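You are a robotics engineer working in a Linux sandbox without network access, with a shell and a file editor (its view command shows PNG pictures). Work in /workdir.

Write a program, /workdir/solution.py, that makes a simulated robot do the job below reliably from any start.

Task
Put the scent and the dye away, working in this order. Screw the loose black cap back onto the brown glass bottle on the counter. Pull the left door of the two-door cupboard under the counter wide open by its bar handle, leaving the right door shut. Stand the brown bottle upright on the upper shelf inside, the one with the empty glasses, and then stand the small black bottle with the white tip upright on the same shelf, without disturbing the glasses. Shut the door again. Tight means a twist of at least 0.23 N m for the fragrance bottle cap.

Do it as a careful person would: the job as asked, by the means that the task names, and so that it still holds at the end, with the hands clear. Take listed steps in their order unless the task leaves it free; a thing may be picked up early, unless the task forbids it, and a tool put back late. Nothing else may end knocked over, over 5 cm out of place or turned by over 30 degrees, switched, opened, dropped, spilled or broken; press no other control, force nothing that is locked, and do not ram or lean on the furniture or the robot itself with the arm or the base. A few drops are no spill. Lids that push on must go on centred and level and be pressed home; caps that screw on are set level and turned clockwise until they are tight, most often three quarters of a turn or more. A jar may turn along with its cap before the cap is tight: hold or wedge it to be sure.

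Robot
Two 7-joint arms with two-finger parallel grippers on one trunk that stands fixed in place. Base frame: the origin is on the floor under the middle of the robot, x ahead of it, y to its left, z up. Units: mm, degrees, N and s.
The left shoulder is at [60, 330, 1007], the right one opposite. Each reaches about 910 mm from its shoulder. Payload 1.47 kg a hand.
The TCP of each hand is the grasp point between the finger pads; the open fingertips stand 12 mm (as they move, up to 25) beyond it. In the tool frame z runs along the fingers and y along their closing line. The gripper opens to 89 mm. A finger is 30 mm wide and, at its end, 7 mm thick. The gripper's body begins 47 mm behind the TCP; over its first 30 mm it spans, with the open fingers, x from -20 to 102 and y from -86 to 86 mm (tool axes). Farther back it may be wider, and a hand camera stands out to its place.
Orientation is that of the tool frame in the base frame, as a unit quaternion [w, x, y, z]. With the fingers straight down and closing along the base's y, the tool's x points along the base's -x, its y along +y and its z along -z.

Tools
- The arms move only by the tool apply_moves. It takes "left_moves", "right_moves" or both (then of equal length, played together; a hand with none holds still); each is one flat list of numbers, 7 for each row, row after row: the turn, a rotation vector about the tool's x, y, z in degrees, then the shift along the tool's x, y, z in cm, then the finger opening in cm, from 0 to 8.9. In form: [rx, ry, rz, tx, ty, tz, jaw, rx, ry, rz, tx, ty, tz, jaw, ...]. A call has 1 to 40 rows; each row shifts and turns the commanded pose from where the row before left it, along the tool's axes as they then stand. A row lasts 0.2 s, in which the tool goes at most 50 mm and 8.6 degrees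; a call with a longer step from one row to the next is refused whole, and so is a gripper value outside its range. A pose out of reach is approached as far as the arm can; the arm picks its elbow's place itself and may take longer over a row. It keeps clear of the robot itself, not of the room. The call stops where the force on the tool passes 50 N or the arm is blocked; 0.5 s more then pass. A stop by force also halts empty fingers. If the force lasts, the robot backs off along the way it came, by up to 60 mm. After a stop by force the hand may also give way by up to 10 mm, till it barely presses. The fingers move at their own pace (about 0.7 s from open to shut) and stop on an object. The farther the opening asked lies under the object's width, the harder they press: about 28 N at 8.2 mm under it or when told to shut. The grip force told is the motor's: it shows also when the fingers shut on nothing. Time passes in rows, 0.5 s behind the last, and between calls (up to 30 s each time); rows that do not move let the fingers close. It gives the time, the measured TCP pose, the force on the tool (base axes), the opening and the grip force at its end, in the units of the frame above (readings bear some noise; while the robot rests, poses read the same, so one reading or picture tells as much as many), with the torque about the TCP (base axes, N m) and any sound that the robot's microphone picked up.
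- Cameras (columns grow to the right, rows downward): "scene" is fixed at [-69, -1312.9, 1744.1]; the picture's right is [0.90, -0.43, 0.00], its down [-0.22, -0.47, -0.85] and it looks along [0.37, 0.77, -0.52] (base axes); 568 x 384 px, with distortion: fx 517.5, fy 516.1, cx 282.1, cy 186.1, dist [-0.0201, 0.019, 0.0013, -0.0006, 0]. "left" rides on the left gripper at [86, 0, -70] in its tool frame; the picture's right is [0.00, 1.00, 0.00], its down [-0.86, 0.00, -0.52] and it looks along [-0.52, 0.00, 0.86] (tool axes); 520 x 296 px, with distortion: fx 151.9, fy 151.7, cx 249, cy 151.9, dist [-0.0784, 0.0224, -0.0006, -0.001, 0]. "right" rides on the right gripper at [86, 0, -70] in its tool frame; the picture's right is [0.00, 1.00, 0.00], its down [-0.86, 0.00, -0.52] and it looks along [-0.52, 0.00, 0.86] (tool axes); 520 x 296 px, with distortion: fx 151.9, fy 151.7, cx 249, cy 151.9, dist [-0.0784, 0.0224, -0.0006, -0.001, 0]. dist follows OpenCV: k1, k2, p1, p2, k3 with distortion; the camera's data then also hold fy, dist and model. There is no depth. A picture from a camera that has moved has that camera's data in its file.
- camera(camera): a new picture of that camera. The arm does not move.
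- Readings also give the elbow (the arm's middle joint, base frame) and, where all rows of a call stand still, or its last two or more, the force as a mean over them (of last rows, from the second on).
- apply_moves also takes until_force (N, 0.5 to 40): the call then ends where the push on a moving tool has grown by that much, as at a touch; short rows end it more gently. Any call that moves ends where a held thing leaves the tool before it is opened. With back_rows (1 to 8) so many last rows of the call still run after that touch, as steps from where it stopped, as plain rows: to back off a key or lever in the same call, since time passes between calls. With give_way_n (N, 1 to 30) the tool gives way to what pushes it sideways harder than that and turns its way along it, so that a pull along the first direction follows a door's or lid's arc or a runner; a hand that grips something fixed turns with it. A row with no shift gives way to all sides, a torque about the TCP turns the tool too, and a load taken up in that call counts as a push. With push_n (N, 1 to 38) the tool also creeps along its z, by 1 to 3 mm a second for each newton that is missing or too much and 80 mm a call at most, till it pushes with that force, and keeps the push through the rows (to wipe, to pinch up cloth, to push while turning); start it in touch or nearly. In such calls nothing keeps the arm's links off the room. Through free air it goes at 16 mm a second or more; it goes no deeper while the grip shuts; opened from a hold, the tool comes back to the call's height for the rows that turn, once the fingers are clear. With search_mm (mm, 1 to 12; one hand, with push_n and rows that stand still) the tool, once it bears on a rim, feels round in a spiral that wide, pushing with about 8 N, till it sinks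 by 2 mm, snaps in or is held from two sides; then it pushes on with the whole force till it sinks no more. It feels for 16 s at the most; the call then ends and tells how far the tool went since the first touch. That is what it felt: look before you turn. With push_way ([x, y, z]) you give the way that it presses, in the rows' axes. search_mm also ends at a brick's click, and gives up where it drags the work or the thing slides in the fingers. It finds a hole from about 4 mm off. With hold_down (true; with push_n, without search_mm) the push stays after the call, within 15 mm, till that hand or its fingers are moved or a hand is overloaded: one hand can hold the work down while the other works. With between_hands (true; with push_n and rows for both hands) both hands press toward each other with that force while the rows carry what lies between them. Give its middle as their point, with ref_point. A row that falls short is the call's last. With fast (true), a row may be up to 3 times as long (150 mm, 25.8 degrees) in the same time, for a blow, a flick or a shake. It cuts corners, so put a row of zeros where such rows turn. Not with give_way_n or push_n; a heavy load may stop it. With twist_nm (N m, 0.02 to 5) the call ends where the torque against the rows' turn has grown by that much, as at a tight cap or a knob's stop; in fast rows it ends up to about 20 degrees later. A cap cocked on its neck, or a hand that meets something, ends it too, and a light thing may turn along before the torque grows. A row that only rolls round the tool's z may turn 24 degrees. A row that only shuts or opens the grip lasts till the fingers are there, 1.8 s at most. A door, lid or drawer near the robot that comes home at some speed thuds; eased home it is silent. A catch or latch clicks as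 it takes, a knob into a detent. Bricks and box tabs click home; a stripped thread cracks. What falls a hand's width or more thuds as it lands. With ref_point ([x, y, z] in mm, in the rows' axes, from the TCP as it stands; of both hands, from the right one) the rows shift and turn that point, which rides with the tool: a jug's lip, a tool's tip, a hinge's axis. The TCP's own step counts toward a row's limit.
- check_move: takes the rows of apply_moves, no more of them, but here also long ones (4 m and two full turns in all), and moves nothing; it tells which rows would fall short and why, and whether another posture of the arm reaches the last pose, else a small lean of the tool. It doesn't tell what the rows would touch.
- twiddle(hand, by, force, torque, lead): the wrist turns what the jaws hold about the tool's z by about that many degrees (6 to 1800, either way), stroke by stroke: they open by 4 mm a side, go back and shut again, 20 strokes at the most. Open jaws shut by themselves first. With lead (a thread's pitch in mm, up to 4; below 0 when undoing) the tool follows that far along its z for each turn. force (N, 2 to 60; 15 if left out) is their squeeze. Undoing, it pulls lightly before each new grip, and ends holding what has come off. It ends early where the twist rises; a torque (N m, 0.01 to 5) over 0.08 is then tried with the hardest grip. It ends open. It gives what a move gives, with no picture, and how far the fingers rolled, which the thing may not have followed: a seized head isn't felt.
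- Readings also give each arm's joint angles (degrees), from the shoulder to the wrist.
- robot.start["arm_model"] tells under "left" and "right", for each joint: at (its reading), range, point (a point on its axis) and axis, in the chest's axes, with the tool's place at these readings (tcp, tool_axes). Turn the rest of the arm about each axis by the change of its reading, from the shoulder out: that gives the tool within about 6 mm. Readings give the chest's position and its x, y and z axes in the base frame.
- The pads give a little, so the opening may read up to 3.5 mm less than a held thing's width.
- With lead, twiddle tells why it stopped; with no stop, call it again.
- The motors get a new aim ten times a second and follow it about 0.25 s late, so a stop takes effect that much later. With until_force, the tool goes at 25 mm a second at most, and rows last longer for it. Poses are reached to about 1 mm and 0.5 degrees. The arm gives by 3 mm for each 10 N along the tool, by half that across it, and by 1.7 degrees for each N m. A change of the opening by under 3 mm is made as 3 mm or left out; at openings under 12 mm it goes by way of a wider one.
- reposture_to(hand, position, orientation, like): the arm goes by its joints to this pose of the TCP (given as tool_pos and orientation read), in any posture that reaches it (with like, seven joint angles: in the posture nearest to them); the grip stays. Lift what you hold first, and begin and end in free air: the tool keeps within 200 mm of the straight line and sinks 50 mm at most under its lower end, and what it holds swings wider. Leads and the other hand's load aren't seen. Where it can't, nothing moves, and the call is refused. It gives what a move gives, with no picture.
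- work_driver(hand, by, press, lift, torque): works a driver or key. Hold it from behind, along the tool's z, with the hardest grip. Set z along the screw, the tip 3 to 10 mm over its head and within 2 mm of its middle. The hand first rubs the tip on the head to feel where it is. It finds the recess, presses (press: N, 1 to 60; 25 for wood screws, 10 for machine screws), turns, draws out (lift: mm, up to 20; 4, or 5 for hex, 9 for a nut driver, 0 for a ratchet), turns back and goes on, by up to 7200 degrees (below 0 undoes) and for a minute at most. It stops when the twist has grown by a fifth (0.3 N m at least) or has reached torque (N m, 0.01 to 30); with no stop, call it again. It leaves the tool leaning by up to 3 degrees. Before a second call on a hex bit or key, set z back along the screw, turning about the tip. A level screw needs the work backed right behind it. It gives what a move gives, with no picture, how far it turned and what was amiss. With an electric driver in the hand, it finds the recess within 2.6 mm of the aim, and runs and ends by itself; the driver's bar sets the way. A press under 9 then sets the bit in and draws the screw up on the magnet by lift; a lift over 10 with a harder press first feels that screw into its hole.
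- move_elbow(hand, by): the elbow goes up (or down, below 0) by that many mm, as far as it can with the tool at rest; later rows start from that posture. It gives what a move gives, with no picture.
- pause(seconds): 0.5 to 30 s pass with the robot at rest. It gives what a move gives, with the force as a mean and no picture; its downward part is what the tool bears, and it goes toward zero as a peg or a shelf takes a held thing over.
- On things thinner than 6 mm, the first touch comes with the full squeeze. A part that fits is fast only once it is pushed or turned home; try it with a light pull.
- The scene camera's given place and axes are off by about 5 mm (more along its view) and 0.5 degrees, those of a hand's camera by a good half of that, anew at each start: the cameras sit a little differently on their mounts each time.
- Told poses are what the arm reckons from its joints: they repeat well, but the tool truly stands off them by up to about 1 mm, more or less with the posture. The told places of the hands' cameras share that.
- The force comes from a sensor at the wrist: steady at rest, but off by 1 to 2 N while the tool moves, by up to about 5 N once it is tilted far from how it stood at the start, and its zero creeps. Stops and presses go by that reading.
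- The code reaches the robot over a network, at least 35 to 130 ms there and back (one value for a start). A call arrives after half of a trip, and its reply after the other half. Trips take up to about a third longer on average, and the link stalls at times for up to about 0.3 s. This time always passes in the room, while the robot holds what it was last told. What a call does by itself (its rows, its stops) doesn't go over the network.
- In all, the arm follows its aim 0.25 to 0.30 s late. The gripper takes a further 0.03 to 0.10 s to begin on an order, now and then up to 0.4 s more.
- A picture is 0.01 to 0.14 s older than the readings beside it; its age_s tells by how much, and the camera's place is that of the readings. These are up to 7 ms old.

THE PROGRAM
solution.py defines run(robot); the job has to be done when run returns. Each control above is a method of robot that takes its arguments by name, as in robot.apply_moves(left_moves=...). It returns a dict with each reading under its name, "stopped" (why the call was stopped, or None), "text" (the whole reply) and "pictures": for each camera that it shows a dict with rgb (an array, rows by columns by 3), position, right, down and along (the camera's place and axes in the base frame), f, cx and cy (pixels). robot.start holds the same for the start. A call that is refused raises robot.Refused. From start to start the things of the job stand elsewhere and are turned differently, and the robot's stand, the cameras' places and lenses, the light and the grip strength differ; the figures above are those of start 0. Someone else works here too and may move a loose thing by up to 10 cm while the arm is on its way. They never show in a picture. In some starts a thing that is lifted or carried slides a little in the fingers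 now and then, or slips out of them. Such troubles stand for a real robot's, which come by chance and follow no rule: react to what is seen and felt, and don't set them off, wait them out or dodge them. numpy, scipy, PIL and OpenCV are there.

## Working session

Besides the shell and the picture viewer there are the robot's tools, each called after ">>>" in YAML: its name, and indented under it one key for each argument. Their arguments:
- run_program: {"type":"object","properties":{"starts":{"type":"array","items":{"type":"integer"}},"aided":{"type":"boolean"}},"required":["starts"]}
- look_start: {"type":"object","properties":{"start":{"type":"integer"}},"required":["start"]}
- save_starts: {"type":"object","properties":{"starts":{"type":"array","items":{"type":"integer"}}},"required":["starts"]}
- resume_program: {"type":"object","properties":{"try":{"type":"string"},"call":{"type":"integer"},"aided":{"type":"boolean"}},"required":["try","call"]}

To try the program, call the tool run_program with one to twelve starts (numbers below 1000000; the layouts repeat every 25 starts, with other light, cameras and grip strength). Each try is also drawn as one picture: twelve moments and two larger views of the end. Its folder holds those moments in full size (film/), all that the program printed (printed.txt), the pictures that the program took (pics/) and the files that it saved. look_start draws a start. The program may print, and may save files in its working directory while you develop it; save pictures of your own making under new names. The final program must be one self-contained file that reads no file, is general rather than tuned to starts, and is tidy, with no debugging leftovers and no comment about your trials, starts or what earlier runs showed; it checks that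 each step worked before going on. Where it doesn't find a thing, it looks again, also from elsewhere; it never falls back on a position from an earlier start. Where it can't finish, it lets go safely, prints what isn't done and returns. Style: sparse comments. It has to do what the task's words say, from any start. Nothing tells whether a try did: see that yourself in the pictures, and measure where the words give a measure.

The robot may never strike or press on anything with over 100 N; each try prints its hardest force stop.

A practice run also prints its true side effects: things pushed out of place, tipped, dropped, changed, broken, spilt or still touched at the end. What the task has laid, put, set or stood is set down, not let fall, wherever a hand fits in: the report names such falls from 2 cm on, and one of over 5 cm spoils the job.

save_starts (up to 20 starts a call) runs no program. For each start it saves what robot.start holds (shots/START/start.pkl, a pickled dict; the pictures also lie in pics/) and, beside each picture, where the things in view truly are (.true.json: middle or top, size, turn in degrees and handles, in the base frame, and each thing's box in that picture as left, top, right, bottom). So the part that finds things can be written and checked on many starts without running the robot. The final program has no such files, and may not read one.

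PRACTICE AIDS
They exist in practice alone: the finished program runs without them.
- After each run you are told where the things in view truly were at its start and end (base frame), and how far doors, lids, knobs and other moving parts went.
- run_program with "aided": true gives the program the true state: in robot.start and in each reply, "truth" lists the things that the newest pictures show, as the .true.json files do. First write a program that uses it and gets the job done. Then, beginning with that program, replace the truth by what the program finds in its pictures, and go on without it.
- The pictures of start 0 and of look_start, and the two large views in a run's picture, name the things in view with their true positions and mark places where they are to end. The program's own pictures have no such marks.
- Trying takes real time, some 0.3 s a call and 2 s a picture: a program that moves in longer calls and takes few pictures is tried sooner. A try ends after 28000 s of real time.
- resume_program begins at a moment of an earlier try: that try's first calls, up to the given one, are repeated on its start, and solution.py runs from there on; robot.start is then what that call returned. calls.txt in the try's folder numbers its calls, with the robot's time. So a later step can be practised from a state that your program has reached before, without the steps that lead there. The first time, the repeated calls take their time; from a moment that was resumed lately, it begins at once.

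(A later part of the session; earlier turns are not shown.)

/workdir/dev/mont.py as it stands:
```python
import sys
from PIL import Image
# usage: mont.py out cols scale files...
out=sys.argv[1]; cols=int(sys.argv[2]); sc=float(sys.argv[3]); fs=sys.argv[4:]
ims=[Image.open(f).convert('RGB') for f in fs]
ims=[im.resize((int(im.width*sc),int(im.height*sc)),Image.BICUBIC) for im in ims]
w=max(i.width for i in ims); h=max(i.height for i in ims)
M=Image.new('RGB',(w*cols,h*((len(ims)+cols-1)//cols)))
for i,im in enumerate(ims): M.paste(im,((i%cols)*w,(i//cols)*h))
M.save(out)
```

View /workdir/runs/016_start4/film.png

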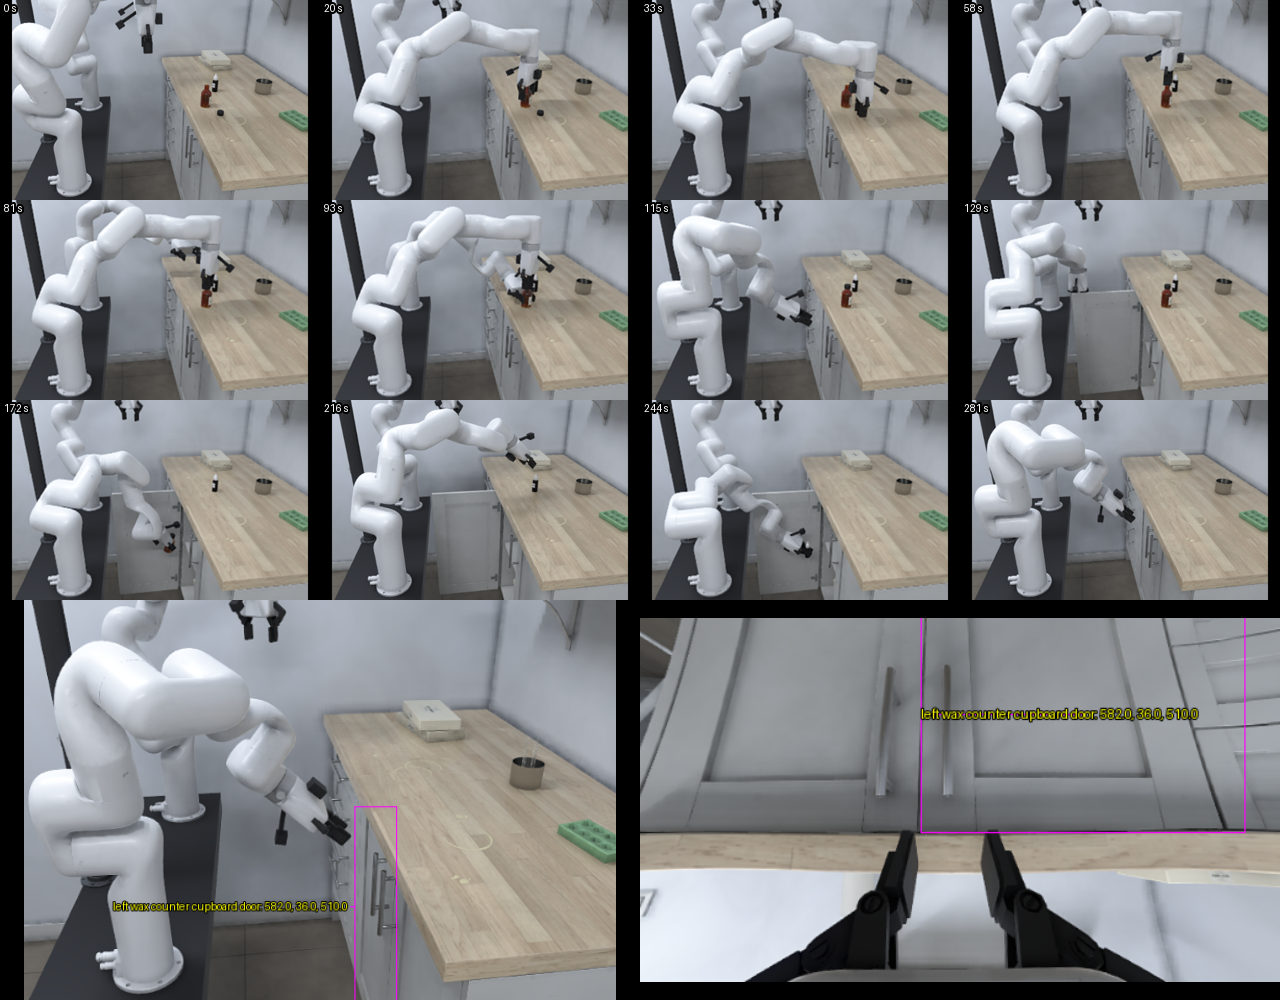

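```bash
cd /workdir; cut -c1-200 runs/016_start4/printed.txt | head -112
```

```text
   survey (array([573.5, 221.7,   0. ]), np.float64(0.1916586250404612)) {'bottle': [626.5, -72.3], 'dye': [714.9, 84.0], 'cap': [659.1, -166.6]}
   #1 t5.4 apply_ l7  p[309.5, 370.5, 1247.2] F[-0.3, 0.1, -0.2] T[0.0, -0.04, -0.01] w88.8/0 
  > left to park the left hand n303 cost 0.2 lead True tag  q [  37.  -36.  -22.   97.  -14.  117. -128.] dev 0.4
   #2 t14.2 apply_ r10  p[626.4, -72.4, 1085.6] F[-0.2, 0.1, 0.0] T[-0.02, -0.03, 0.0] w76.1/0 
  > right to the bottle n212 cost 1.7 lead True tag 90 q [  41.   40.  -37.   46.   23.  100. -120.] dev 4.0
   look 3 bottle {'bottle': [622.2, -80.8], 'dye': [714.9, 84.0], 'cap': [659.1, -166.6]}
   #4 t17.2 apply_ r6  p[622.7, -80.9, 972.4] F[-0.5, 0.2, 0.2] T[-0.03, -0.08, 0.0] w76.1/0 
   #5 t19.0 apply_ r1  p[622.7, -80.5, 972.3] F[0.0, 0.0, 0.0] T[-0.01, -0.03, 0.0] w44.9/24 
   #6 t20.2 apply_ r1  p[622.8, -80.4, 972.6] F[-0.5, 0.5, -0.3] T[-0.08, -0.07, 0.0] w76.1/0 
   #7 t21.8 apply_ r5  p[623.5, -81.1, 973.0] F[0.1, 0.2, 0.1] T[-0.04, 0.01, 0.0] w76.3/0 
   #8 t23.6 apply_ r1  p[623.1, -80.9, 973.2] F[0.1, 0.2, 2.6] T[-0.03, -0.02, 0.01] w46.8/24 
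   #9 t24.6 apply_ r1  p[622.7, -80.7, 972.8] F[0.0, 0.1, 0.1] T[-0.02, 0.0, 0.0] w76.3/0 
   #10 t26.0 apply_ r4  p[623.0, -80.5, 1074.1] F[-0.3, 0.0, -0.4] T[0.0, -0.04, 0.0] w76.3/0 
   #11 t30.4 apply_ r10  p[659.1, -167.5, 1075.2] F[0.0, 0.0, 0.1] T[-0.01, 0.0, 0.0] w48.5/0 
  > right to the cap n225 cost 1.5 lead True tag 90 q [ 41.  44. -56.  49.  36. 100.   1.] dev 1.0
   look 12 cap {'bottle': [623.1, -80.9], 'dye': [714.9, 84.0], 'cap': [660.6, -171.7]}
   #13 t32.9 apply_ r7  p[660.0, -171.0, 938.9] F[-0.1, 0.4, 0.0] T[-0.05, -0.02, 0.0] w48.5/0 
   #14 t34.1 apply_ r1  p[659.7, -170.4, 938.5] F[0.1, 0.3, 0.1] T[-0.04, 0.0, 0.0] w28.3/24 
   #15 t35.1 apply_ r1  p[659.7, -170.5, 938.5] F[0.1, 0.1, 0.1] T[-0.01, 0.01, 0.0] w47.5/0 
   #16 t36.8 apply_ r5  p[659.9, -170.9, 938.6] F[0.1, 0.2, 0.0] T[-0.05, 0.01, 0.0] w47.5/0 
   #17 t38.5 apply_ r1  p[659.9, -170.9, 938.8] F[0.1, 0.3, -0.2] T[-0.05, 0.02, 0.0] w28.3/24 
   #18 t41.0 apply_ r9  p[659.9, -170.5, 1067.7] F[-0.1, 0.5, 0.0] T[-0.08, -0.03, 0.0] w28.3/24 
   #19 t52.0 apply_ r40  p[632.9, -118.2, 1063.0] F[0.1, -0.1, 0.0] T[0.02, 0.01, 0.01] w28.3/24 
   #20 t53.8 apply_ r6  p[623.5, -80.8, 1068.0] F[-0.1, 0.2, -0.1] T[-0.03, -0.01, 0.0] w28.3/24 
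   #21 t54.8 repost r  dev 4.6 p[622.9, -80.9, 1069.0] F[-0.1, 0.2, 0.0] T[-0.04, 0.0, 0.0] w28.3/24 
   #22 t55.6 apply_ r1  p[622.9, -80.9, 1069.0] F[-0.2, 0.3, 0.0] T[-0.04, -0.03, 0.0] w28.3/24 
  > right to the neck n95 cost 1.5 lead False tag  q [  39.   34.  -27.   56.   15.   93. -133.] dev 4.7
   look 23 bottle {'bottle': [624.5, -82.0], 'dye': [714.9, 84.0]}
   #24 t57.0 apply_ r2  p[622.3, -80.0, 1044.3] F[0.1, 0.0, 0.0] T[0.01, 0.01, 0.0] w28.3/23 
   #25 t57.8 apply_ r1  p[623.4, -81.5, 1042.8] F[0.2, 0.5, 0.1] T[-0.07, 0.03, 0.0] w28.3/24 
   #26 t58.6 apply_ r1  p[622.7, -80.0, 1044.2] F[0.1, 0.3, -0.3] T[-0.03, 0.0, -0.01] w28.3/24 
   #27 t61.0 apply_ r8 {'until_force': 4.0} p[622.7, -80.3, 1028.4] F[0.0, -0.1, 0.5] T[-0.07, -0.03, 0.0] w28.3/24 stopped in row 8 (right hand): the force on the tool changed by as muc
   #28 t65.6 apply_ r20 {'push_n': 9.0} p[623.4, -80.1, 1026.4] F[-1.4, 0.2, 8.2] T[-0.11, -0.08, 0.03] w28.3/24 
   #29 t67.1 apply_ r1  p[623.4, -80.1, 1026.4] F[-0.3, 0.4, 0.0] T[-0.05, -0.05, 0.0] w48.5/0 
   #30 t68.3 apply_ r2  p[622.4, -80.5, 1079.1] F[-0.7, 0.3, 0.0] T[-0.05, -0.07, 0.0] w48.5/0 
   #31 t74.8 apply_ r18  p[623.3, -79.4, 1074.6] F[-0.4, 0.4, 0.0] T[-0.07, -0.07, -0.01] w38.4/0 
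  > right to the cap n33 cost 1.7 lead True tag  q [ 49.  40. -50.  53.  30.  98.  52.] dev 0.7
   #32 t75.9 apply_ r2  p[623.7, -80.3, 1025.6] F[-0.5, 0.6, 0.4] T[-0.08, -0.07, 0.0] w38.4/0 
   #33 t81.4 apply_ l22  p[584.6, 80.7, 1100.4] F[2.2, -0.1, -2.3] T[-0.38, -0.01, -0.3] w76.1/0 
  > left to hold the bottle n18 cost 2.0 lead True tag [-76.  13.  42.] q [  45.    4.  -40.  117.   90.   69. -118.] dev 2.5
   #34 t84.2 apply_ l11  p[624.6, -79.6, 952.3] F[2.4, 0.1, -2.5] T[-0.4, -0.01, -0.33] w76.1/0 
   #35 t86.0 apply_ l1  p[624.4, -79.6, 952.2] F[2.3, -0.2, -2.5] T[-0.39, 0.0, -0.32] w46.3/24 
   #36 t87.0 apply_ r1  p[624.2, -80.4, 1025.6] F[0.9, 1.1, 0.3] T[-0.05, -0.04, -0.01] w28.3/24 
   #37 t90.5 apply_ r14 {'twist_nm': 0.33} p[623.8, -80.7, 1025.0] F[0.1, 1.1, 0.0] T[0.01, -0.03, 0.09] w28.3/24 
   #38 t91.5 apply_ r1  p[623.8, -80.7, 1025.0] F[-0.2, 0.1, -0.1] T[-0.01, -0.04, 0.0] w38.4/0 
   #39 t92.9 apply_ r4  p[623.9, -79.8, 1025.0] F[-0.2, 0.3, 0.0] T[-0.03, -0.05, -0.01] w38.4/0 
   #40 t93.9 apply_ r1  p[624.5, -80.8, 1025.0] F[0.8, 1.2, 0.2] T[-0.07, -0.09, 0.02] w28.1/24 
   #41 t95.5 apply_ r14 {'twist_nm': 0.33} p[624.5, -80.5, 1024.9] F[0.0, 0.8, 0.3] T[-0.05, -0.01, -0.12] w28.1/24 stopped in row 4 (right hand): the torque grew by the amount asked; th
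   #42 t96.6 apply_ l1  p[623.8, -79.7, 952.3] F[2.4, -0.2, -2.3] T[-0.37, -0.01, -0.33] w75.6/0 
   #43 t99.0 apply_ l9  p[584.3, 81.2, 1099.7] F[2.1, -0.3, -2.2] T[-0.35, -0.02, -0.3] w75.6/0 
   #44 t100.0 apply_ r1  p[624.4, -80.4, 1024.9] F[-0.4, 0.4, -0.1] T[-0.04, -0.06, -0.01] w37.9/0 
   #45 t101.4 apply_ r3  p[623.4, -80.6, 1084.7] F[-0.4, 0.0, -0.2] T[0.01, -0.06, 0.0] w37.9/0 
   #46 t109.1 apply_ l20  p[310.0, 370.2, 1246.7] F[-0.5, -0.1, 0.4] T[0.0, -0.08, -0.02] w75.6/0 
  > left to park the left hand n330 cost 0.4 lead True tag  q [  33.  -35.  -20.   97.  -13.  116. -120.] dev 0.7
   #47 t115.3 apply_ r16  p[437.3, -113.4, 876.9] F[-0.2, -0.1, -0.2] T[0.03, -0.02, 0.01] w42.0/0 
  > right to the door n153 cost 2.3 lead True tag [819 -10   1  30  88   0] q [ 101.   -7.  -53.  153. -102.   53.  142.] dev 2.7
   #48 t117.5 apply_ r6  p[529.6, -120.2, 822.5] F[-0.1, -0.3, 0.1] T[0.05, 0.0, 0.02] w42.0/0 
   #49 t118.7 apply_ r1  p[528.9, -117.7, 822.6] F[-0.2, 2.3, 0.0] T[-0.06, 0.14, 0.31] w12.7/24 
   #50 t120.3 apply_ r5  p[445.7, -96.4, 826.2] F[0.0, 4.2, 8.4] T[-0.11, -0.15, 0.41] w13.2/24 
   #51 t121.9 apply_ r5  p[368.5, -54.6, 829.2] F[-0.8, 2.4, 14.0] T[-0.3, -0.4, 0.75] w13.9/24 
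   #52 t123.6 apply_ r5  p[305.6, 4.6, 825.5] F[0.5, 3.0, 11.4] T[-0.2, -0.06, 0.66] w14.4/24 
   #53 t125.3 apply_ r5  p[257.0, 79.8, 825.3] F[0.8, 2.4, 13.2] T[-0.11, 0.11, 0.56] w14.9/24 
   #54 t126.9 apply_ r5  p[229.1, 164.9, 825.0] F[0.6, 2.0, 13.2] T[-0.07, 0.16, 0.6] w14.4/24 
   #55 t128.5 apply_ r5  p[223.4, 253.1, 824.9] F[-0.9, 1.8, 12.6] T[0.07, 0.25, 0.54] w14.4/24 
   #56 t130.0 apply_ r1  p[223.5, 252.9, 824.9] F[-0.3, 0.3, -0.3] T[-0.04, -0.05, -0.01] w42.0/0 
   #57 t131.4 apply_ r4  p[224.3, 254.3, 924.5] F[-0.4, 0.4, -0.5] T[-0.06, -0.05, 0.0] w42.0/0 
   #58 t145.9 apply_ r14  p[576.2, -46.4, 1076.5] F[-0.3, 0.2, 0.1] T[0.0, -0.01, 0.0] w76.1/0 
  > right to the bottle n293 cost 3.5 lead True tag [-36.  44.] q [ 80.  16. -41.  96. -38.  65.  91.] dev 0.4
   look 59 bottle {'bottle': [623.0, -81.0], 'dye': [714.9, 84.0]}
   #60 t147.5 apply_ r3  p[576.7, -47.2, 1007.1] F[0.0, -0.1, 0.3] T[0.04, 0.03, 0.02] w76.1/0 
   look 61 bottle {'bottle': [622.9, -81.5], 'dye': [714.9, 84.0]}
   #62 t149.6 apply_ r4  p[621.9, -80.9, 951.4] F[-0.4, 0.0, 0.4] T[0.05, 0.0, 0.03] w76.1/0 
   #63 t151.4 apply_ r1  p[622.0, -81.2, 951.6] F[0.1, 0.0, -0.1] T[0.02, -0.03, 0.02] w46.3/24 
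   #64 t152.6 apply_ r3  p[622.3, -80.5, 981.6] F[0.0, -0.2, -1.5] T[0.03, -0.01, 0.03] w46.3/24 
   #65 t163.0 apply_ r31  p[449.8, 75.7, 747.7] F[0.0, -0.3, -2.0] T[0.04, -0.03, 0.01] w46.3/24 
   #66 t164.1 repost r  dev 0.6 p[448.5, 77.2, 726.3] F[-0.6, 0.2, -1.7] T[0.0, -0.09, -0.02] w46.3/24 
   #67 t165.8 apply_ r5  p[450.9, 73.9, 695.6] F[-0.3, 0.4, -1.4] T[-0.05, -0.03, -0.04] w46.3/24 
   #68 t166.9 repost r  dev 11.3 p[455.1, 71.0, 679.2] F[-0.2, -0.2, -1.3] T[0.02, -0.01, 0.0] w46.3/24 
   #69 t168.0 repost r  dev 12.7 p[456.4, 70.2, 674.2] F[0.3, -0.2, -0.9] T[0.04, 0.01, 0.0] w46.3/24 
   #70 t169.2 repost r  dev 2.2 p[457.5, 67.9, 668.9] F[-0.7, -0.2, -1.4] T[0.03, -0.08, -0.03] w46.3/24 
   #71 t171.2 apply_ r7  p[474.3, 46.2, 640.4] F[-0.5, -0.2, -1.4] T[0.03, -0.06, -0.02] w46.3/24 
   #72 t172.3 repost r  dev 1.5 p[481.0, 39.0, 634.2] F[-0.2, 0.2, -1.5] T[-0.01, -0.02, -0.03] w46.3/24 
   #73 t174.2 apply_ r6  p[499.4, 4.7, 616.9] F[0.0, -0.1, -1.7] T[0.05, -0.01, 0.01] w46.3/24 
   #74 t175.3 repost r  dev 1.3 p[508.4, -16.1, 610.2] F[-0.3, -0.2, -1.5] T[0.05, -0.02, 0.0] w46.3/24 
   #75 t177.1 apply_ r6  p[482.9, -16.5, 597.1] F[-0.2, -0.1, -1.7] T[0.05, -0.03, -0.01] w46.3/24 
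   #76 t178.3 repost r  dev 1.3 p[483.3, -16.2, 596.7] F[0.0, -0.3, -1.8] T[0.07, -0.03, 0.02] w46.3/24 
   #77 t179.1 apply_ r1  p[483.3, -16.5, 596.6] F[-0.2, -0.3, -1.7] T[0.07, -0.04, 0.02] w46.3/24 
  > right to set the bottle down n179 cost 1.9 lead False tag [689.  89. 520.] q [ 53.  69. -11. 123.  10. -55.  17.] dev 1.3
   #78 t181.9 apply_ r10  p[687.6, 89.6, 589.8] F[0.1, -0.1, -1.7] T[0.04, -0.01, 0.0] w46.3/24 
   #79 t184.5 apply_ r11 {'until_force': 4.0} p[688.2, 89.4, 561.0] F[-0.5, 0.1, 0.0] T[0.03, -0.04, -0.01] w46.3/24 stopped in row 10 (right hand): the force on the tool changed by as mu
   #80 t185.5 apply_ r1  p[688.2, 89.3, 560.9] F[-0.3, -0.3, -0.3] T[0.07, -0.04, 0.01] w76.1/0 
   #81 t188.0 apply_ r9  p[482.0, -16.1, 618.0] F[-0.3, -0.4, -0.1] T[0.07, -0.02, 0.0] w76.1/0 
   #82 t206.0 apply_ r28  p[446.2, 114.4, 877.4] F[0.3, -0.6, -0.7] T[0.14, -0.02, 0.06] w58.1/0 
   #83 t207.0 repost r  dev 2.1 p[443.5, 163.8, 947.8] F[0.2, -0.6, -0.3] T[0.11, 0.0, 0.06] w58.1/0 
   #84 t213.7 apply_ r30  p[660.5, 61.8, 1075.6] F[-0.3, 0.0, 0.1] T[0.03, -0.01, -0.01] w58.1/0 
   #85 t214.7 repost r  dev 0.5 p[662.0, 61.9, 1075.0] F[-0.2, -0.6, -0.2] T[0.09, -0.04, 0.04] w58.1/0 
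   #86 t215.5 apply_ r1  p[661.9, 62.0, 1075.0] F[-0.3, -0.2, 0.0] T[0.04, -0.03, 0.0] w58.1/0 
  > right to the dye n240 cost 3.7 lead False tag [22. 44.] q [ 59.  22. -29.  95.   0.  21.  14.] dev 0.6
   look 87 dye {'dye': [714.9, 84.0], 'bottle': [688.7, 88.9]}
Trouble: the dye is not where it was.
   survey (array([573.3, 228.6,   0. ]), np.float64(0.15299313311729804)) {'dye': [716.4, 85.9], 'bottle': [688.7, 88.9]}
   #88 t229.2 apply_ r3  p[646.8, 71.2, 1074.2] F[0.0, -0.3, -0.1] T[0.05, 0.01, 0.04] w58.1/0 
  > right to the dye n288 cost 3.1 lead True tag [12. 28.] q [ 90.  32. -64. 106. -15.   1.  48.] dev 2.4
   look 89 dye {'dye': [715.4, 77.9], 'bottle': [688.7, 88.9]}
   #90 t231.0 apply_ r3  p[646.8, 63.1, 986.2] F[-0.5, 0.3, -0.3] T[0.03, -0.05, -0.02] w58.1/0 
   look 91 dye {'dye': [716.6, 78.2], 'bottle': [688.7, 88.9]}
   #92 t233.1 apply_ r4  p[716.6, 77.7, 948.5] F[0.2, -0.4, 0.2] T[0.05, 0.04, 0.04] w58.1/0 
   #93 t234.4 apply_ r1  p[716.5, 77.4, 948.4] F[0.1, -0.3, 0.0] T[0.04, 0.01, 0.02] w25.9/24 
   #94 t235.6 apply_ r3  p[716.2, 78.4, 977.9] F[0.1, -0.7, -0.5] T[0.07, -0.01, 0.07] w25.9/24 
   #95 t243.7 apply_ r30  p[470.5, 39.5, 592.6] F[-0.1, -0.4, 0.0] T[0.04, 0.03, 0.04] w25.9/24 
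  > right to set the dye down n128 cost 2.2 lead True tag [689. -31. 520.] q [100.  81. -44. 101. -43.  25. 145.] dev 7.5
   #96 t246.5 apply_ r10  p[688.8, -31.6, 586.7] F[-0.1, -0.7, -0.2] T[0.06, 0.02, 0.08] w25.9/24 
```

```bash
cd /workdir; ls runs/016_start4/pics/*.png runs/016_start1/pics/*.png | tr '\n' ' ' | sed 's#runs/016_start./pics/##g'; echo; grep -n -E "Trouble|  >|look|survey" runs/016_start1/printed.txt | cut -c1-170 | head -60
```

```text
000_left.png 000_right.png 000_scene.png 005_right.png 007_right.png 019_right.png 031_right.png 042_right.png 053_right.png 065_scene.png 066_left.png 067_right.png 070_right.png 081_right.png 091_right.png 102_scene.png 103_left.png 104_right.png 107_right.png 117_right.png 118_scene.png 119_left.png 120_right.png 122_right.png 133_right.png 142_right.png 171_right.png 185_right.png 187_right.png 211_right.png 212_scene.png 213_left.png 214_right.png 216_right.png 217_scene.png 218_left.png 219_right.png 221_right.png 222_scene.png 223_left.png 224_right.png 226_right.png 000_left.png 000_right.png 000_scene.png 005_right.png 016_right.png 030_right.png 064_right.png 079_right.png 081_right.png 111_right.png 112_scene.png 113_left.png 114_right.png 117_right.png 119_right.png 
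1:   survey (array([630.2, 181.5,   0. ]), np.float64(0.042223186642893915)) {'bottle': [795.8, -77.7], 'dye': [718.3, 62.9], 'cap': [714.2, -220.7]}
3:  > left to park the left hand n303 cost 0.2 lead True tag  q [  46.  -38.  -25.   96.  -18.  118. -123.] dev 1.2
5:  > right to the bottle n512 cost 1.3 lead True tag [39. 28.] q [ 40.  20. -29.  98.  87.  28. -91.] dev 0.8
6:   look 3 bottle {'bottle': [782.2, -75.4], 'dye': [718.3, 62.9], 'cap': [714.2, -220.7]}
8:   look 5 bottle {'bottle': [781.6, -76.1], 'dye': [718.3, 62.9], 'cap': [714.2, -220.7]}
13:  > right to set the bottle down n314 cost 1.9 lead True tag [635. -88. 910.] q [  39.   11.  -22.  119.  106.   30. -120.] dev 1.3
18:  > right to the cap n272 cost 1.3 lead True tag [29. 76.] q [ 25.  24. -25.  73.  17.  72. -30.] dev 0.4
19:   look 14 cap {'dye': [718.3, 62.9], 'cap': [707.8, -220.1], 'bottle': [635.4, -88.5]}
24:  > right to set the cap down n344 cost 0.9 lead True tag [ 681. -248.  910.] q [ 28.  22. -26.  95.  19.  54. -35.] dev 0.3
29:  > right to the bottle n242 cost 1.5 lead True tag 90 q [ 31.  38. -17.  45.  11.  98. -41.] dev 1.5
30:   look 23 bottle {'dye': [718.3, 62.9], 'bottle': [632.7, -92.1], 'cap': [680.5, -248.4]}
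39:  > right to the cap n228 cost 1.1 lead True tag -90 q [ 23.  40. -33.  47.  21.  98.  29.] dev 1.7
40:   look 32 cap {'dye': [718.3, 62.9], 'bottle': [632.6, -92.3], 'cap': [681.1, -245.1]}
48:  > right to the neck n87 cost 0.5 lead True tag  q [  23.   33.   -2.   54.    1.   93. -128.] dev 1.4
49:   look 40 bottle {'dye': [718.3, 62.9], 'bottle': [638.1, -97.4]}
55:Trouble: the cap did not sink onto the neck.
57:  > right to set the cap down n288 cost 2.4 lead True tag [ 666. -248.  910.] q [  13.   29.   -7.   78.    3.   73. -134.] dev 1.4
61:   survey (array([630.2, 181.5,   0. ]), np.float64(0.042223186642893915)) {'dye': [712.2, 66.0], 'bottle': [635.8, -95.7], 'cap': [668.1, -251.1]}
63:  > right to the bottle n229 cost 1.4 lead True tag 90 q [  22.   36.    0.   47.   -0.   97. -128.] dev 1.0
64:   look 51 bottle {'dye': [712.2, 66.0], 'bottle': [636.8, -97.0], 'cap': [668.1, -251.1]}
73:  > right to the cap n234 cost 1.0 lead True tag 90 q [ 17.  33. -17.  55.   9.  93. -42.] dev 2.3
74:   look 60 cap {'dye': [712.2, 66.0], 'bottle': [636.4, -97.0], 'cap': [663.3, -249.7]}
82:  > right to the neck n89 cost 1.1 lead True tag  q [ 25.  34.  -5.  53.   3.  93. -99.] dev 2.4
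83:   look 68 bottle {'dye': [712.2, 66.0], 'bottle': [638.0, -103.8]}
89:Trouble: the cap did not sink onto the neck.
91:  > right to set the cap down n334 cost 2.3 lead True tag [ 666. -268.  910.] q [ 20.  29. -19.  79.  10.  73. -60.] dev 1.5
95:   survey (array([630.2, 181.5,   0. ]), np.float64(0.042223186642893915)) {'dye': [713.9, 67.6], 'bottle': [635.9, -105.5], 'cap': [663.6, -269.6]}
97:  > right to the bottle n231 cost 1.3 lead True tag 90 q [ 27.  35. -11.  49.   6.  96. -56.] dev 1.2
98:   look 79 bottle {'dye': [713.9, 67.6], 'bottle': [633.1, -102.0], 'cap': [663.6, -269.6]}
107:  > right to the cap n237 cost 1.0 lead True tag -90 q [ 23.  32. -29.  59.  15.  93.  14.] dev 1.5
108:   look 88 cap {'dye': [713.9, 67.6], 'bottle': [633.2, -101.7], 'cap': [663.6, -269.6]}
109:Trouble: the cap is not where it was.
110:   survey (array([630.2, 181.5,   0. ]), np.float64(0.042223186642893915)) {'dye': [708.6, 66.1], 'bottle': [629.3, -97.8], 'cap': [664.2, -266.1]}
112:  > right to the bottle n242 cost 1.3 lead True tag -90 q [ 32.  34. -19.  51.  11.  96.   2.] dev 2.1
113:   look 90 bottle {'dye': [708.6, 66.1], 'bottle': [628.6, -101.6], 'cap': [664.2, -266.1]}
122:  > right to the cap n231 cost 0.9 lead True tag 90 q [ 15.  30. -14.  58.   7.  92. -73.] dev 1.3
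123:   look 99 cap {'dye': [708.6, 66.1], 'bottle': [629.2, -101.1], 'cap': [663.5, -270.5]}
131:  > right to the neck n85 cost 0.5 lead True tag  q [  23.   31.   -1.   58.    1.   91. -128.] dev 0.5
132:   look 107 bottle {'dye': [708.6, 66.1], 'bottle': [633.8, -105.6]}
141:  > right to the cap n37 cost 1.7 lead True tag  q [ 31.  33. -16.  55.   9.  93.  10.] dev 2.5
144:  > left to hold the bottle n22 cost 1.6 lead True tag [-27.  13.  42.] q [ 78.  -2. -22. 141.  44. -44. -28.] dev 5.6
158:  > left to park the left hand n271 cost 0.6 lead True tag  q [  38.  -36.  -22.   96.  -15.  117. -127.] dev 3.9
160:  > right to the door n138 cost 1.6 lead True tag [819 -10   1  42  88 180] q [ 39.  -5. -13. 145. -95.  27. -60.] dev 3.6
172:  > right to the bottle n317 cost 3.0 lead True tag [-38.  36.] q [ 61.  13. -17.  99. -54.  70. 102.] dev 3.2
173:   look 143 bottle {'dye': [708.6, 66.1], 'bottle': [630.8, -101.4]}
175:   look 145 bottle {'dye': [708.6, 66.1], 'bottle': [628.4, -99.8]}
191:  > right to set the bottle down n129 cost 2.1 lead False tag [701.  37. 520.] q [ 46.  77. -11. 123.   7. -71.  16.] dev 2.2
197:  > right to the dye n264 cost 2.6 lead True tag [61. 36.] q [ 39.  20. -19.  93.  66.  40. -81.] dev 1.1
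198:   look 166 dye {'dye': [708.6, 66.1], 'bottle': [701.2, 36.5]}
199:Trouble: the dye is not where it was.
200:   survey (array([621.2, 176.6,   0. ]), np.float64(-0.032634726613982694)) {'dye': [715.0, 64.5], 'bottle': [701.2, 36.5]}
202:  > right to the dye n291 cost 2.9 lead True tag [61. 36.] q [ 39.  21. -21.  91.  67.  41. -81.] dev 0.4
203:   look 168 dye {'dye': [715.0, 64.5], 'bottle': [701.2, 36.5]}
204:Trouble: the dye is not where it was.
205:   survey (array([621.2, 176.6,   0. ]), np.float64(-0.032634726613982694)) {'dye': [714.8, 64.4], 'bottle': [701.2, 36.5]}
207:  > right to the dye n292 cost 2.8 lead True tag [61. 36.] q [ 39.  21. -20.  91.  67.  41. -81.] dev 0.4
208:   look 170 dye {'dye': [714.8, 64.4], 'bottle': [701.2, 36.5]}
209:Trouble: the dye is not where it was.
210:   survey (array([621.2, 176.6,   0. ]), np.float64(-0.032634726613982694)) {'dye': [714.8, 64.4], 'bottle': [701.2, 36.5]}
212:  > right to the dye n292 cost 2.9 lead True tag [61. 36.] q [ 39.  21. -20.  91.  67.  41. -81.] dev 0.1
```

```bash
cd /workdir; sed -n '29,56p;63,90p;112,157p' runs/016_start1/printed.txt | cut -c1-140; python3 dev/mont.py dev/a.png 3 1.0 runs/016_start4/pics/{030,111}_right.png runs/016_start1/pics/{053,091,117,133,142,211,216}_right.png
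```

```text
  > right to the bottle n242 cost 1.5 lead True tag 90 q [ 31.  38. -17.  45.  11.  98. -41.] dev 1.5
   look 23 bottle {'dye': [718.3, 62.9], 'bottle': [632.7, -92.1], 'cap': [680.5, -248.4]}
   #24 t56.4 apply_ r6  p[632.3, -92.6, 973.7] F[0.2, 0.2, -0.2] T[-0.04, 0.02, 0.01] w76.3/0 
   #25 t58.2 apply_ r1  p[632.3, -92.7, 973.9] F[-0.2, 0.1, -0.2] T[-0.03, -0.01, 0.02] w46.1/28 
   #26 t59.4 apply_ r1  p[632.4, -92.7, 973.9] F[0.1, 0.3, -0.3] T[-0.04, 0.01, 0.01] w76.3/0 
   #27 t61.0 apply_ r5  p[632.1, -92.3, 973.6] F[0.2, -0.1, 0.0] T[-0.01, 0.04, 0.01] w76.3/0 
   #28 t62.8 apply_ r1  p[632.3, -92.1, 974.5] F[0.4, 0.5, 0.1] T[0.08, 0.02, 0.01] w46.3/28 
   #29 t64.0 apply_ r1  p[632.3, -92.5, 974.1] F[0.3, 0.1, -0.4] T[-0.01, 0.05, 0.01] w76.1/0 
   #30 t65.4 apply_ r4  p[633.0, -92.8, 1074.1] F[0.3, 0.5, -0.4] T[-0.06, 0.04, 0.01] w76.1/0 
   #31 t69.3 apply_ r4  p[680.7, -246.9, 1075.1] F[0.3, 0.0, -0.1] T[-0.02, 0.03, 0.01] w48.0/0 
  > right to the cap n228 cost 1.1 lead True tag -90 q [ 23.  40. -33.  47.  21.  98.  29.] dev 1.7
   look 32 cap {'dye': [718.3, 62.9], 'bottle': [632.6, -92.3], 'cap': [681.1, -245.1]}
   #33 t72.5 apply_ r7  p[681.9, -246.0, 937.8] F[0.1, 0.0, -0.2] T[-0.01, 0.02, 0.0] w48.0/0 
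   #34 t73.7 apply_ r1  p[681.9, -246.0, 938.0] F[0.2, 0.2, -0.2] T[-0.04, 0.03, 0.0] w28.3/28 
   #35 t74.7 apply_ r1  p[681.9, -246.0, 938.0] F[0.1, 0.2, -0.4] T[-0.04, 0.03, 0.0] w48.5/0 
   #36 t76.3 apply_ r5  p[681.8, -245.8, 938.1] F[0.2, 0.1, -0.3] T[-0.01, 0.02, 0.0] w48.5/0 
   #37 t77.3 apply_ r1  p[681.7, -245.8, 938.1] F[0.1, 0.2, -0.2] T[-0.05, 0.01, 0.01] w28.3/28 
   #38 t79.8 apply_ r9  p[681.4, -246.2, 1066.9] F[0.3, 0.1, -0.4] T[-0.01, 0.04, 0.0] w28.3/28 
   #39 t85.3 apply_ r18  p[632.8, -92.8, 1070.7] F[0.2, 0.2, -0.2] T[-0.02, 0.01, 0.0] w28.3/28 
  > right to the neck n87 cost 0.5 lead True tag  q [  23.   33.   -2.   54.    1.   93. -128.] dev 1.4
   look 40 bottle {'dye': [718.3, 62.9], 'bottle': [638.1, -97.4]}
   #41 t86.7 apply_ r2  p[631.9, -92.1, 1041.8] F[0.1, 0.2, -0.2] T[-0.04, 0.02, 0.02] w28.3/28 
   #42 t87.5 apply_ r1  p[632.7, -92.1, 1044.1] F[-0.1, 0.2, -0.1] T[-0.04, 0.0, 0.01] w28.3/28 
   #43 t88.4 apply_ r1  p[632.5, -92.1, 1042.9] F[0.1, 0.1, -0.4] T[-0.02, 0.03, 0.01] w28.3/28 
   #44 t89.9 apply_ r8 {'until_force': 4.0} p[632.8, -92.1, 1038.1] F[0.0, 0.0, 0.4] T[-0.02, 0.02, 0.01] w28.3/28 stopped in row 5 (right h
   #45 t91.0 apply_ r2  p[632.7, -91.8, 1067.7] F[0.0, 0.0, -0.4] T[0.0, 0.02, 0.01] w28.3/28 
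Trouble: the cap did not sink onto the neck.
   #46 t94.5 apply_ r5  p[665.1, -247.9, 966.0] F[0.3, -0.2, -0.3] T[0.03, 0.05, 0.0] w28.3/28 
  > right to the bottle n229 cost 1.4 lead True tag 90 q [  22.   36.    0.   47.   -0.   97. -128.] dev 1.0
   look 51 bottle {'dye': [712.2, 66.0], 'bottle': [636.8, -97.0], 'cap': [668.1, -251.1]}
   #52 t110.5 apply_ r5  p[636.6, -96.8, 973.9] F[0.4, -0.1, -0.1] T[0.01, 0.05, 0.0] w76.3/0 
   #53 t112.3 apply_ r1  p[636.5, -97.1, 973.4] F[0.0, -0.1, -0.2] T[0.02, 0.0, 0.01] w46.3/28 
   #54 t113.5 apply_ r1  p[636.5, -97.1, 973.4] F[0.1, 0.0, -0.2] T[-0.01, 0.02, 0.01] w76.1/0 
   #55 t115.1 apply_ r5  p[636.7, -96.8, 972.8] F[0.3, 0.1, -0.3] T[-0.03, 0.03, 0.02] w75.6/0 
   #56 t116.8 apply_ r1  p[636.6, -96.6, 973.8] F[0.0, 0.0, 2.0] T[-0.03, 0.03, 0.01] w46.1/28 
   #57 t118.1 apply_ r1  p[636.7, -96.7, 973.1] F[0.3, 0.1, -0.4] T[-0.01, 0.05, 0.02] w76.3/0 
   #58 t119.6 apply_ r4  p[637.1, -96.0, 1075.4] F[0.1, 0.1, -0.1] T[-0.01, 0.01, 0.01] w76.3/0 
   #59 t122.9 apply_ r4  p[668.2, -250.5, 1074.9] F[0.3, 0.5, -0.3] T[-0.06, 0.05, 0.01] w48.5/0 
  > right to the cap n234 cost 1.0 lead True tag 90 q [ 17.  33. -17.  55.   9.  93. -42.] dev 2.3
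   look 60 cap {'dye': [712.2, 66.0], 'bottle': [636.4, -97.0], 'cap': [663.3, -249.7]}
   #61 t125.9 apply_ r7  p[663.3, -249.7, 937.6] F[0.2, 0.1, 0.1] T[-0.01, 0.04, 0.01] w48.5/0 
   #62 t126.9 apply_ r1  p[663.3, -250.2, 938.1] F[0.3, 0.0, -0.1] T[0.0, 0.05, 0.02] w28.1/28 
   #63 t128.0 apply_ r1  p[663.3, -250.2, 938.1] F[0.2, 0.0, -0.3] T[0.0, 0.03, 0.02] w48.5/0 
   #64 t129.6 apply_ r5  p[663.2, -250.7, 938.0] F[0.3, 0.0, -0.5] T[0.03, 0.05, 0.02] w48.5/0 
   #65 t130.8 apply_ r1  p[663.4, -250.4, 937.9] F[0.3, -0.1, -0.3] T[0.02, 0.04, 0.01] w28.1/28 
   #66 t133.2 apply_ r9  p[663.6, -250.3, 1067.5] F[0.2, 0.0, -0.5] T[0.01, 0.03, 0.01] w28.1/28 
   #67 t141.4 apply_ r28  p[636.5, -96.8, 1067.0] F[0.1, 0.0, -0.5] T[0.02, 0.0, 0.01] w28.1/28 
  > right to the neck n89 cost 1.1 lead True tag  q [ 25.  34.  -5.  53.   3.  93. -99.] dev 2.4
   look 68 bottle {'dye': [712.2, 66.0], 'bottle': [638.0, -103.8]}
   #69 t142.9 apply_ r2  p[635.4, -97.1, 1043.9] F[0.1, 0.0, -0.2] T[0.0, 0.02, 0.02] w28.1/28 
   #70 t143.8 apply_ r1  p[637.5, -95.9, 1042.3] F[0.1, -0.1, -0.5] T[0.02, 0.02, 0.02] w28.1/28 
   #71 t144.6 apply_ r1  p[636.5, -97.6, 1042.8] F[0.2, 0.0, -0.4] T[0.0, 0.04, 0.01] w28.1/28 
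   #72 t146.2 apply_ r8 {'until_force': 4.0} p[636.5, -97.7, 1038.0] F[0.2, 0.0, 0.3] T[0.0, 0.04, 0.02] w28.1/28 stopped in row 5 (right ha
   #73 t147.1 apply_ r1  p[635.9, -97.1, 1067.4] F[-0.3, -0.3, -0.1] T[0.04, -0.03, 0.01] w28.1/28 
Trouble: the cap did not sink onto the neck.
   #74 t151.8 apply_ r12  p[665.6, -268.0, 965.5] F[0.0, 0.2, -0.2] T[-0.04, 0.0, 0.01] w28.1/28 
  > right to the bottle n242 cost 1.3 lead True tag -90 q [ 32.  34. -19.  51.  11.  96.   2.] dev 2.1
   look 90 bottle {'dye': [708.6, 66.1], 'bottle': [628.6, -101.6], 'cap': [664.2, -266.1]}
   #91 t191.6 apply_ r5  p[628.5, -100.7, 974.2] F[0.1, -0.1, -0.6] T[0.03, 0.02, 0.01] w75.6/0 
   #92 t193.3 apply_ r1  p[628.4, -101.3, 974.5] F[0.2, -0.2, -0.4] T[0.01, 0.02, 0.0] w46.8/28 
   #93 t194.3 apply_ r1  p[628.4, -101.3, 974.6] F[0.1, 0.0, -0.3] T[-0.01, 0.01, 0.0] w76.1/0 
   #94 t196.0 apply_ r5  p[628.8, -100.2, 973.6] F[0.0, 0.4, -0.4] T[-0.06, -0.01, 0.01] w76.1/0 
   #95 t197.7 apply_ r1  p[629.0, -100.5, 974.2] F[0.0, 0.0, -0.4] T[0.01, 0.01, 0.01] w45.1/28 
   #96 t198.9 apply_ r1  p[629.0, -100.5, 974.2] F[-0.1, 0.1, -0.6] T[-0.01, -0.01, 0.01] w75.6/0 
   #97 t200.4 apply_ r4  p[628.8, -100.8, 1074.4] F[0.5, 0.0, -0.9] T[-0.01, 0.05, 0.01] w75.6/0 
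   #98 t203.5 apply_ r5  p[663.8, -266.3, 1075.7] F[0.2, 0.2, -0.4] T[-0.02, 0.01, 0.01] w47.5/0 
  > right to the cap n231 cost 0.9 lead True tag 90 q [ 15.  30. -14.  58.   7.  92. -73.] dev 1.3
   look 99 cap {'dye': [708.6, 66.1], 'bottle': [629.2, -101.1], 'cap': [663.5, -270.5]}
   #100 t206.6 apply_ r7  p[663.3, -270.4, 938.0] F[0.3, -0.1, -0.2] T[0.01, 0.03, 0.01] w47.5/0 
   #101 t207.8 apply_ r1  p[663.2, -270.5, 937.7] F[0.1, 0.0, -0.4] T[0.01, 0.01, 0.01] w28.1/28 
   #102 t208.8 apply_ r1  p[663.2, -270.5, 937.6] F[0.2, 0.0, -0.5] T[0.01, 0.03, 0.01] w48.0/0 
   #103 t210.6 apply_ r5  p[663.6, -270.8, 937.9] F[0.0, 0.1, -0.8] T[0.0, 0.0, 0.01] w48.0/0 
   #104 t211.8 apply_ r1  p[663.5, -270.7, 937.9] F[0.0, 0.0, -0.5] T[0.01, 0.0, 0.01] w28.1/29 
   #105 t214.2 apply_ r9  p[662.7, -270.6, 1066.8] F[0.1, -0.1, -0.8] T[0.02, 0.02, 0.0] w28.1/28 
   #106 t222.4 apply_ r28  p[629.4, -101.2, 1067.1] F[0.3, -0.2, -0.4] T[0.01, 0.04, 0.01] w28.1/28 
  > right to the neck n85 cost 0.5 lead True tag  q [  23.   31.   -1.   58.    1.   91. -128.] dev 0.5
   look 107 bottle {'dye': [708.6, 66.1], 'bottle': [633.8, -105.6]}
   #108 t223.7 apply_ r2  p[628.3, -101.0, 1043.7] F[0.0, -0.1, -0.3] T[0.01, -0.01, 0.01] w28.1/28 
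   #109 t224.6 apply_ r1  p[629.4, -101.1, 1042.2] F[0.0, -0.1, -0.5] T[0.02, 0.0, 0.0] w28.1/28 
   #110 t225.4 apply_ r1  p[628.3, -101.2, 1043.2] F[0.0, -0.1, -0.2] T[0.02, 0.0, -0.01] w28.1/28 
   #111 t227.7 apply_ r8 {'until_force': 4.0} p[627.9, -100.9, 1027.6] F[-0.2, -0.1, 0.1] T[-0.01, 0.0, 0.01] w28.1/28 stopped in row 8 (rig
   #112 t232.3 apply_ r20 {'push_n': 9.0} p[629.5, -101.5, 1025.2] F[-1.1, -1.4, 8.6] T[0.02, 0.08, 0.05] w28.1/28 
   #113 t233.8 apply_ r1  p[629.5, -101.7, 1025.2] F[0.1, -0.1, -0.3] T[0.0, 0.02, 0.02] w48.0/0 
   #114 t234.8 apply_ r2  p[628.5, -100.8, 1077.2] F[0.2, 0.1, -0.7] T[-0.01, 0.04, 0.01] w48.0/0 
   #115 t243.4 apply_ r28  p[628.7, -100.7, 1075.9] F[0.1, -0.1, -0.4] T[0.01, 0.01, 0.01] w37.9/0 
  > right to the cap n37 cost 1.7 lead True tag  q [ 31.  33. -16.  55.   9.  93.  10.] dev 2.5
   #116 t244.6 apply_ r2  p[630.0, -101.9, 1024.8] F[0.2, -0.3, -0.4] T[0.04, 0.02, 0.0] w37.9/0 
   #117 t250.8 apply_ l26  p[482.5, -24.9, 1099.7] F[0.8, 0.2, 0.7] T[0.04, 0.11, -0.05] w76.1/0 
  > left to hold the bottle n22 cost 1.6 lead True tag [-27.  13.  42.] q [ 78.  -2. -22. 141.  44. -44. -28.] dev 5.6
   #118 t253.7 apply_ l11  p[629.7, -101.7, 952.1] F[0.7, 0.1, 0.5] T[0.04, 0.08, -0.04] w76.1/0 
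   #119 t255.4 apply_ l1  p[629.8, -101.6, 952.3] F[0.7, 0.2, 0.6] T[0.0, 0.1, -0.04] w46.3/28 
   #120 t256.4 apply_ r1  p[629.5, -102.3, 1024.7] F[0.3, -0.3, -0.2] T[-0.01, 0.04, 0.01] w28.3/28 
   #121 t259.9 apply_ r14 {'twist_nm': 0.33} p[629.6, -101.8, 1024.0] F[-0.9, -1.5, -0.4] T[-0.06, -0.02, 0.23] w28.3/28 
   #122 t260.9 apply_ r1  p[629.6, -101.8, 1024.0] F[0.2, -0.1, -0.5] T[0.01, 0.03, 0.0] w38.4/0 
   #123 t262.3 apply_ r4  p[629.7, -101.6, 1024.5] F[0.0, -0.1, -0.6] T[0.01, -0.01, 0.01] w38.4/0 
   #124 t263.3 apply_ r1  p[629.9, -101.9, 1024.3] F[0.2, -0.7, 0.1] T[-0.01, 0.04, 0.02] w28.1/28 
   #125 t264.6 apply_ r14 {'twist_nm': 0.33} p[629.6, -102.3, 1024.2] F[0.0, -0.3, -0.2] T[0.0, 0.03, -0.11] w28.1/28 stopped in row 3 (righ
   #126 t265.6 apply_ l1  p[629.6, -101.8, 952.2] F[0.3, 0.1, 0.6] T[0.04, 0.09, -0.02] w75.6/0 
   #127 t268.2 apply_ l9  p[482.6, -26.1, 1099.9] F[0.6, 0.0, 0.3] T[0.02, 0.06, -0.02] w75.6/0 
   #128 t269.2 apply_ r1  p[629.7, -102.2, 1024.2] F[0.3, -0.2, -0.4] T[0.02, 0.06, 0.0] w37.9/0 
   #129 t270.6 apply_ r3  p[629.7, -101.8, 1085.3] F[0.1, -0.1, 0.0] T[-0.01, 0.0, 0.0] w37.9/0 
   #130 t281.1 apply_ l26  p[309.9, 371.3, 1247.7] F[-0.2, -0.3, -0.1] T[0.05, -0.02, 0.01] w75.6/0 
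```

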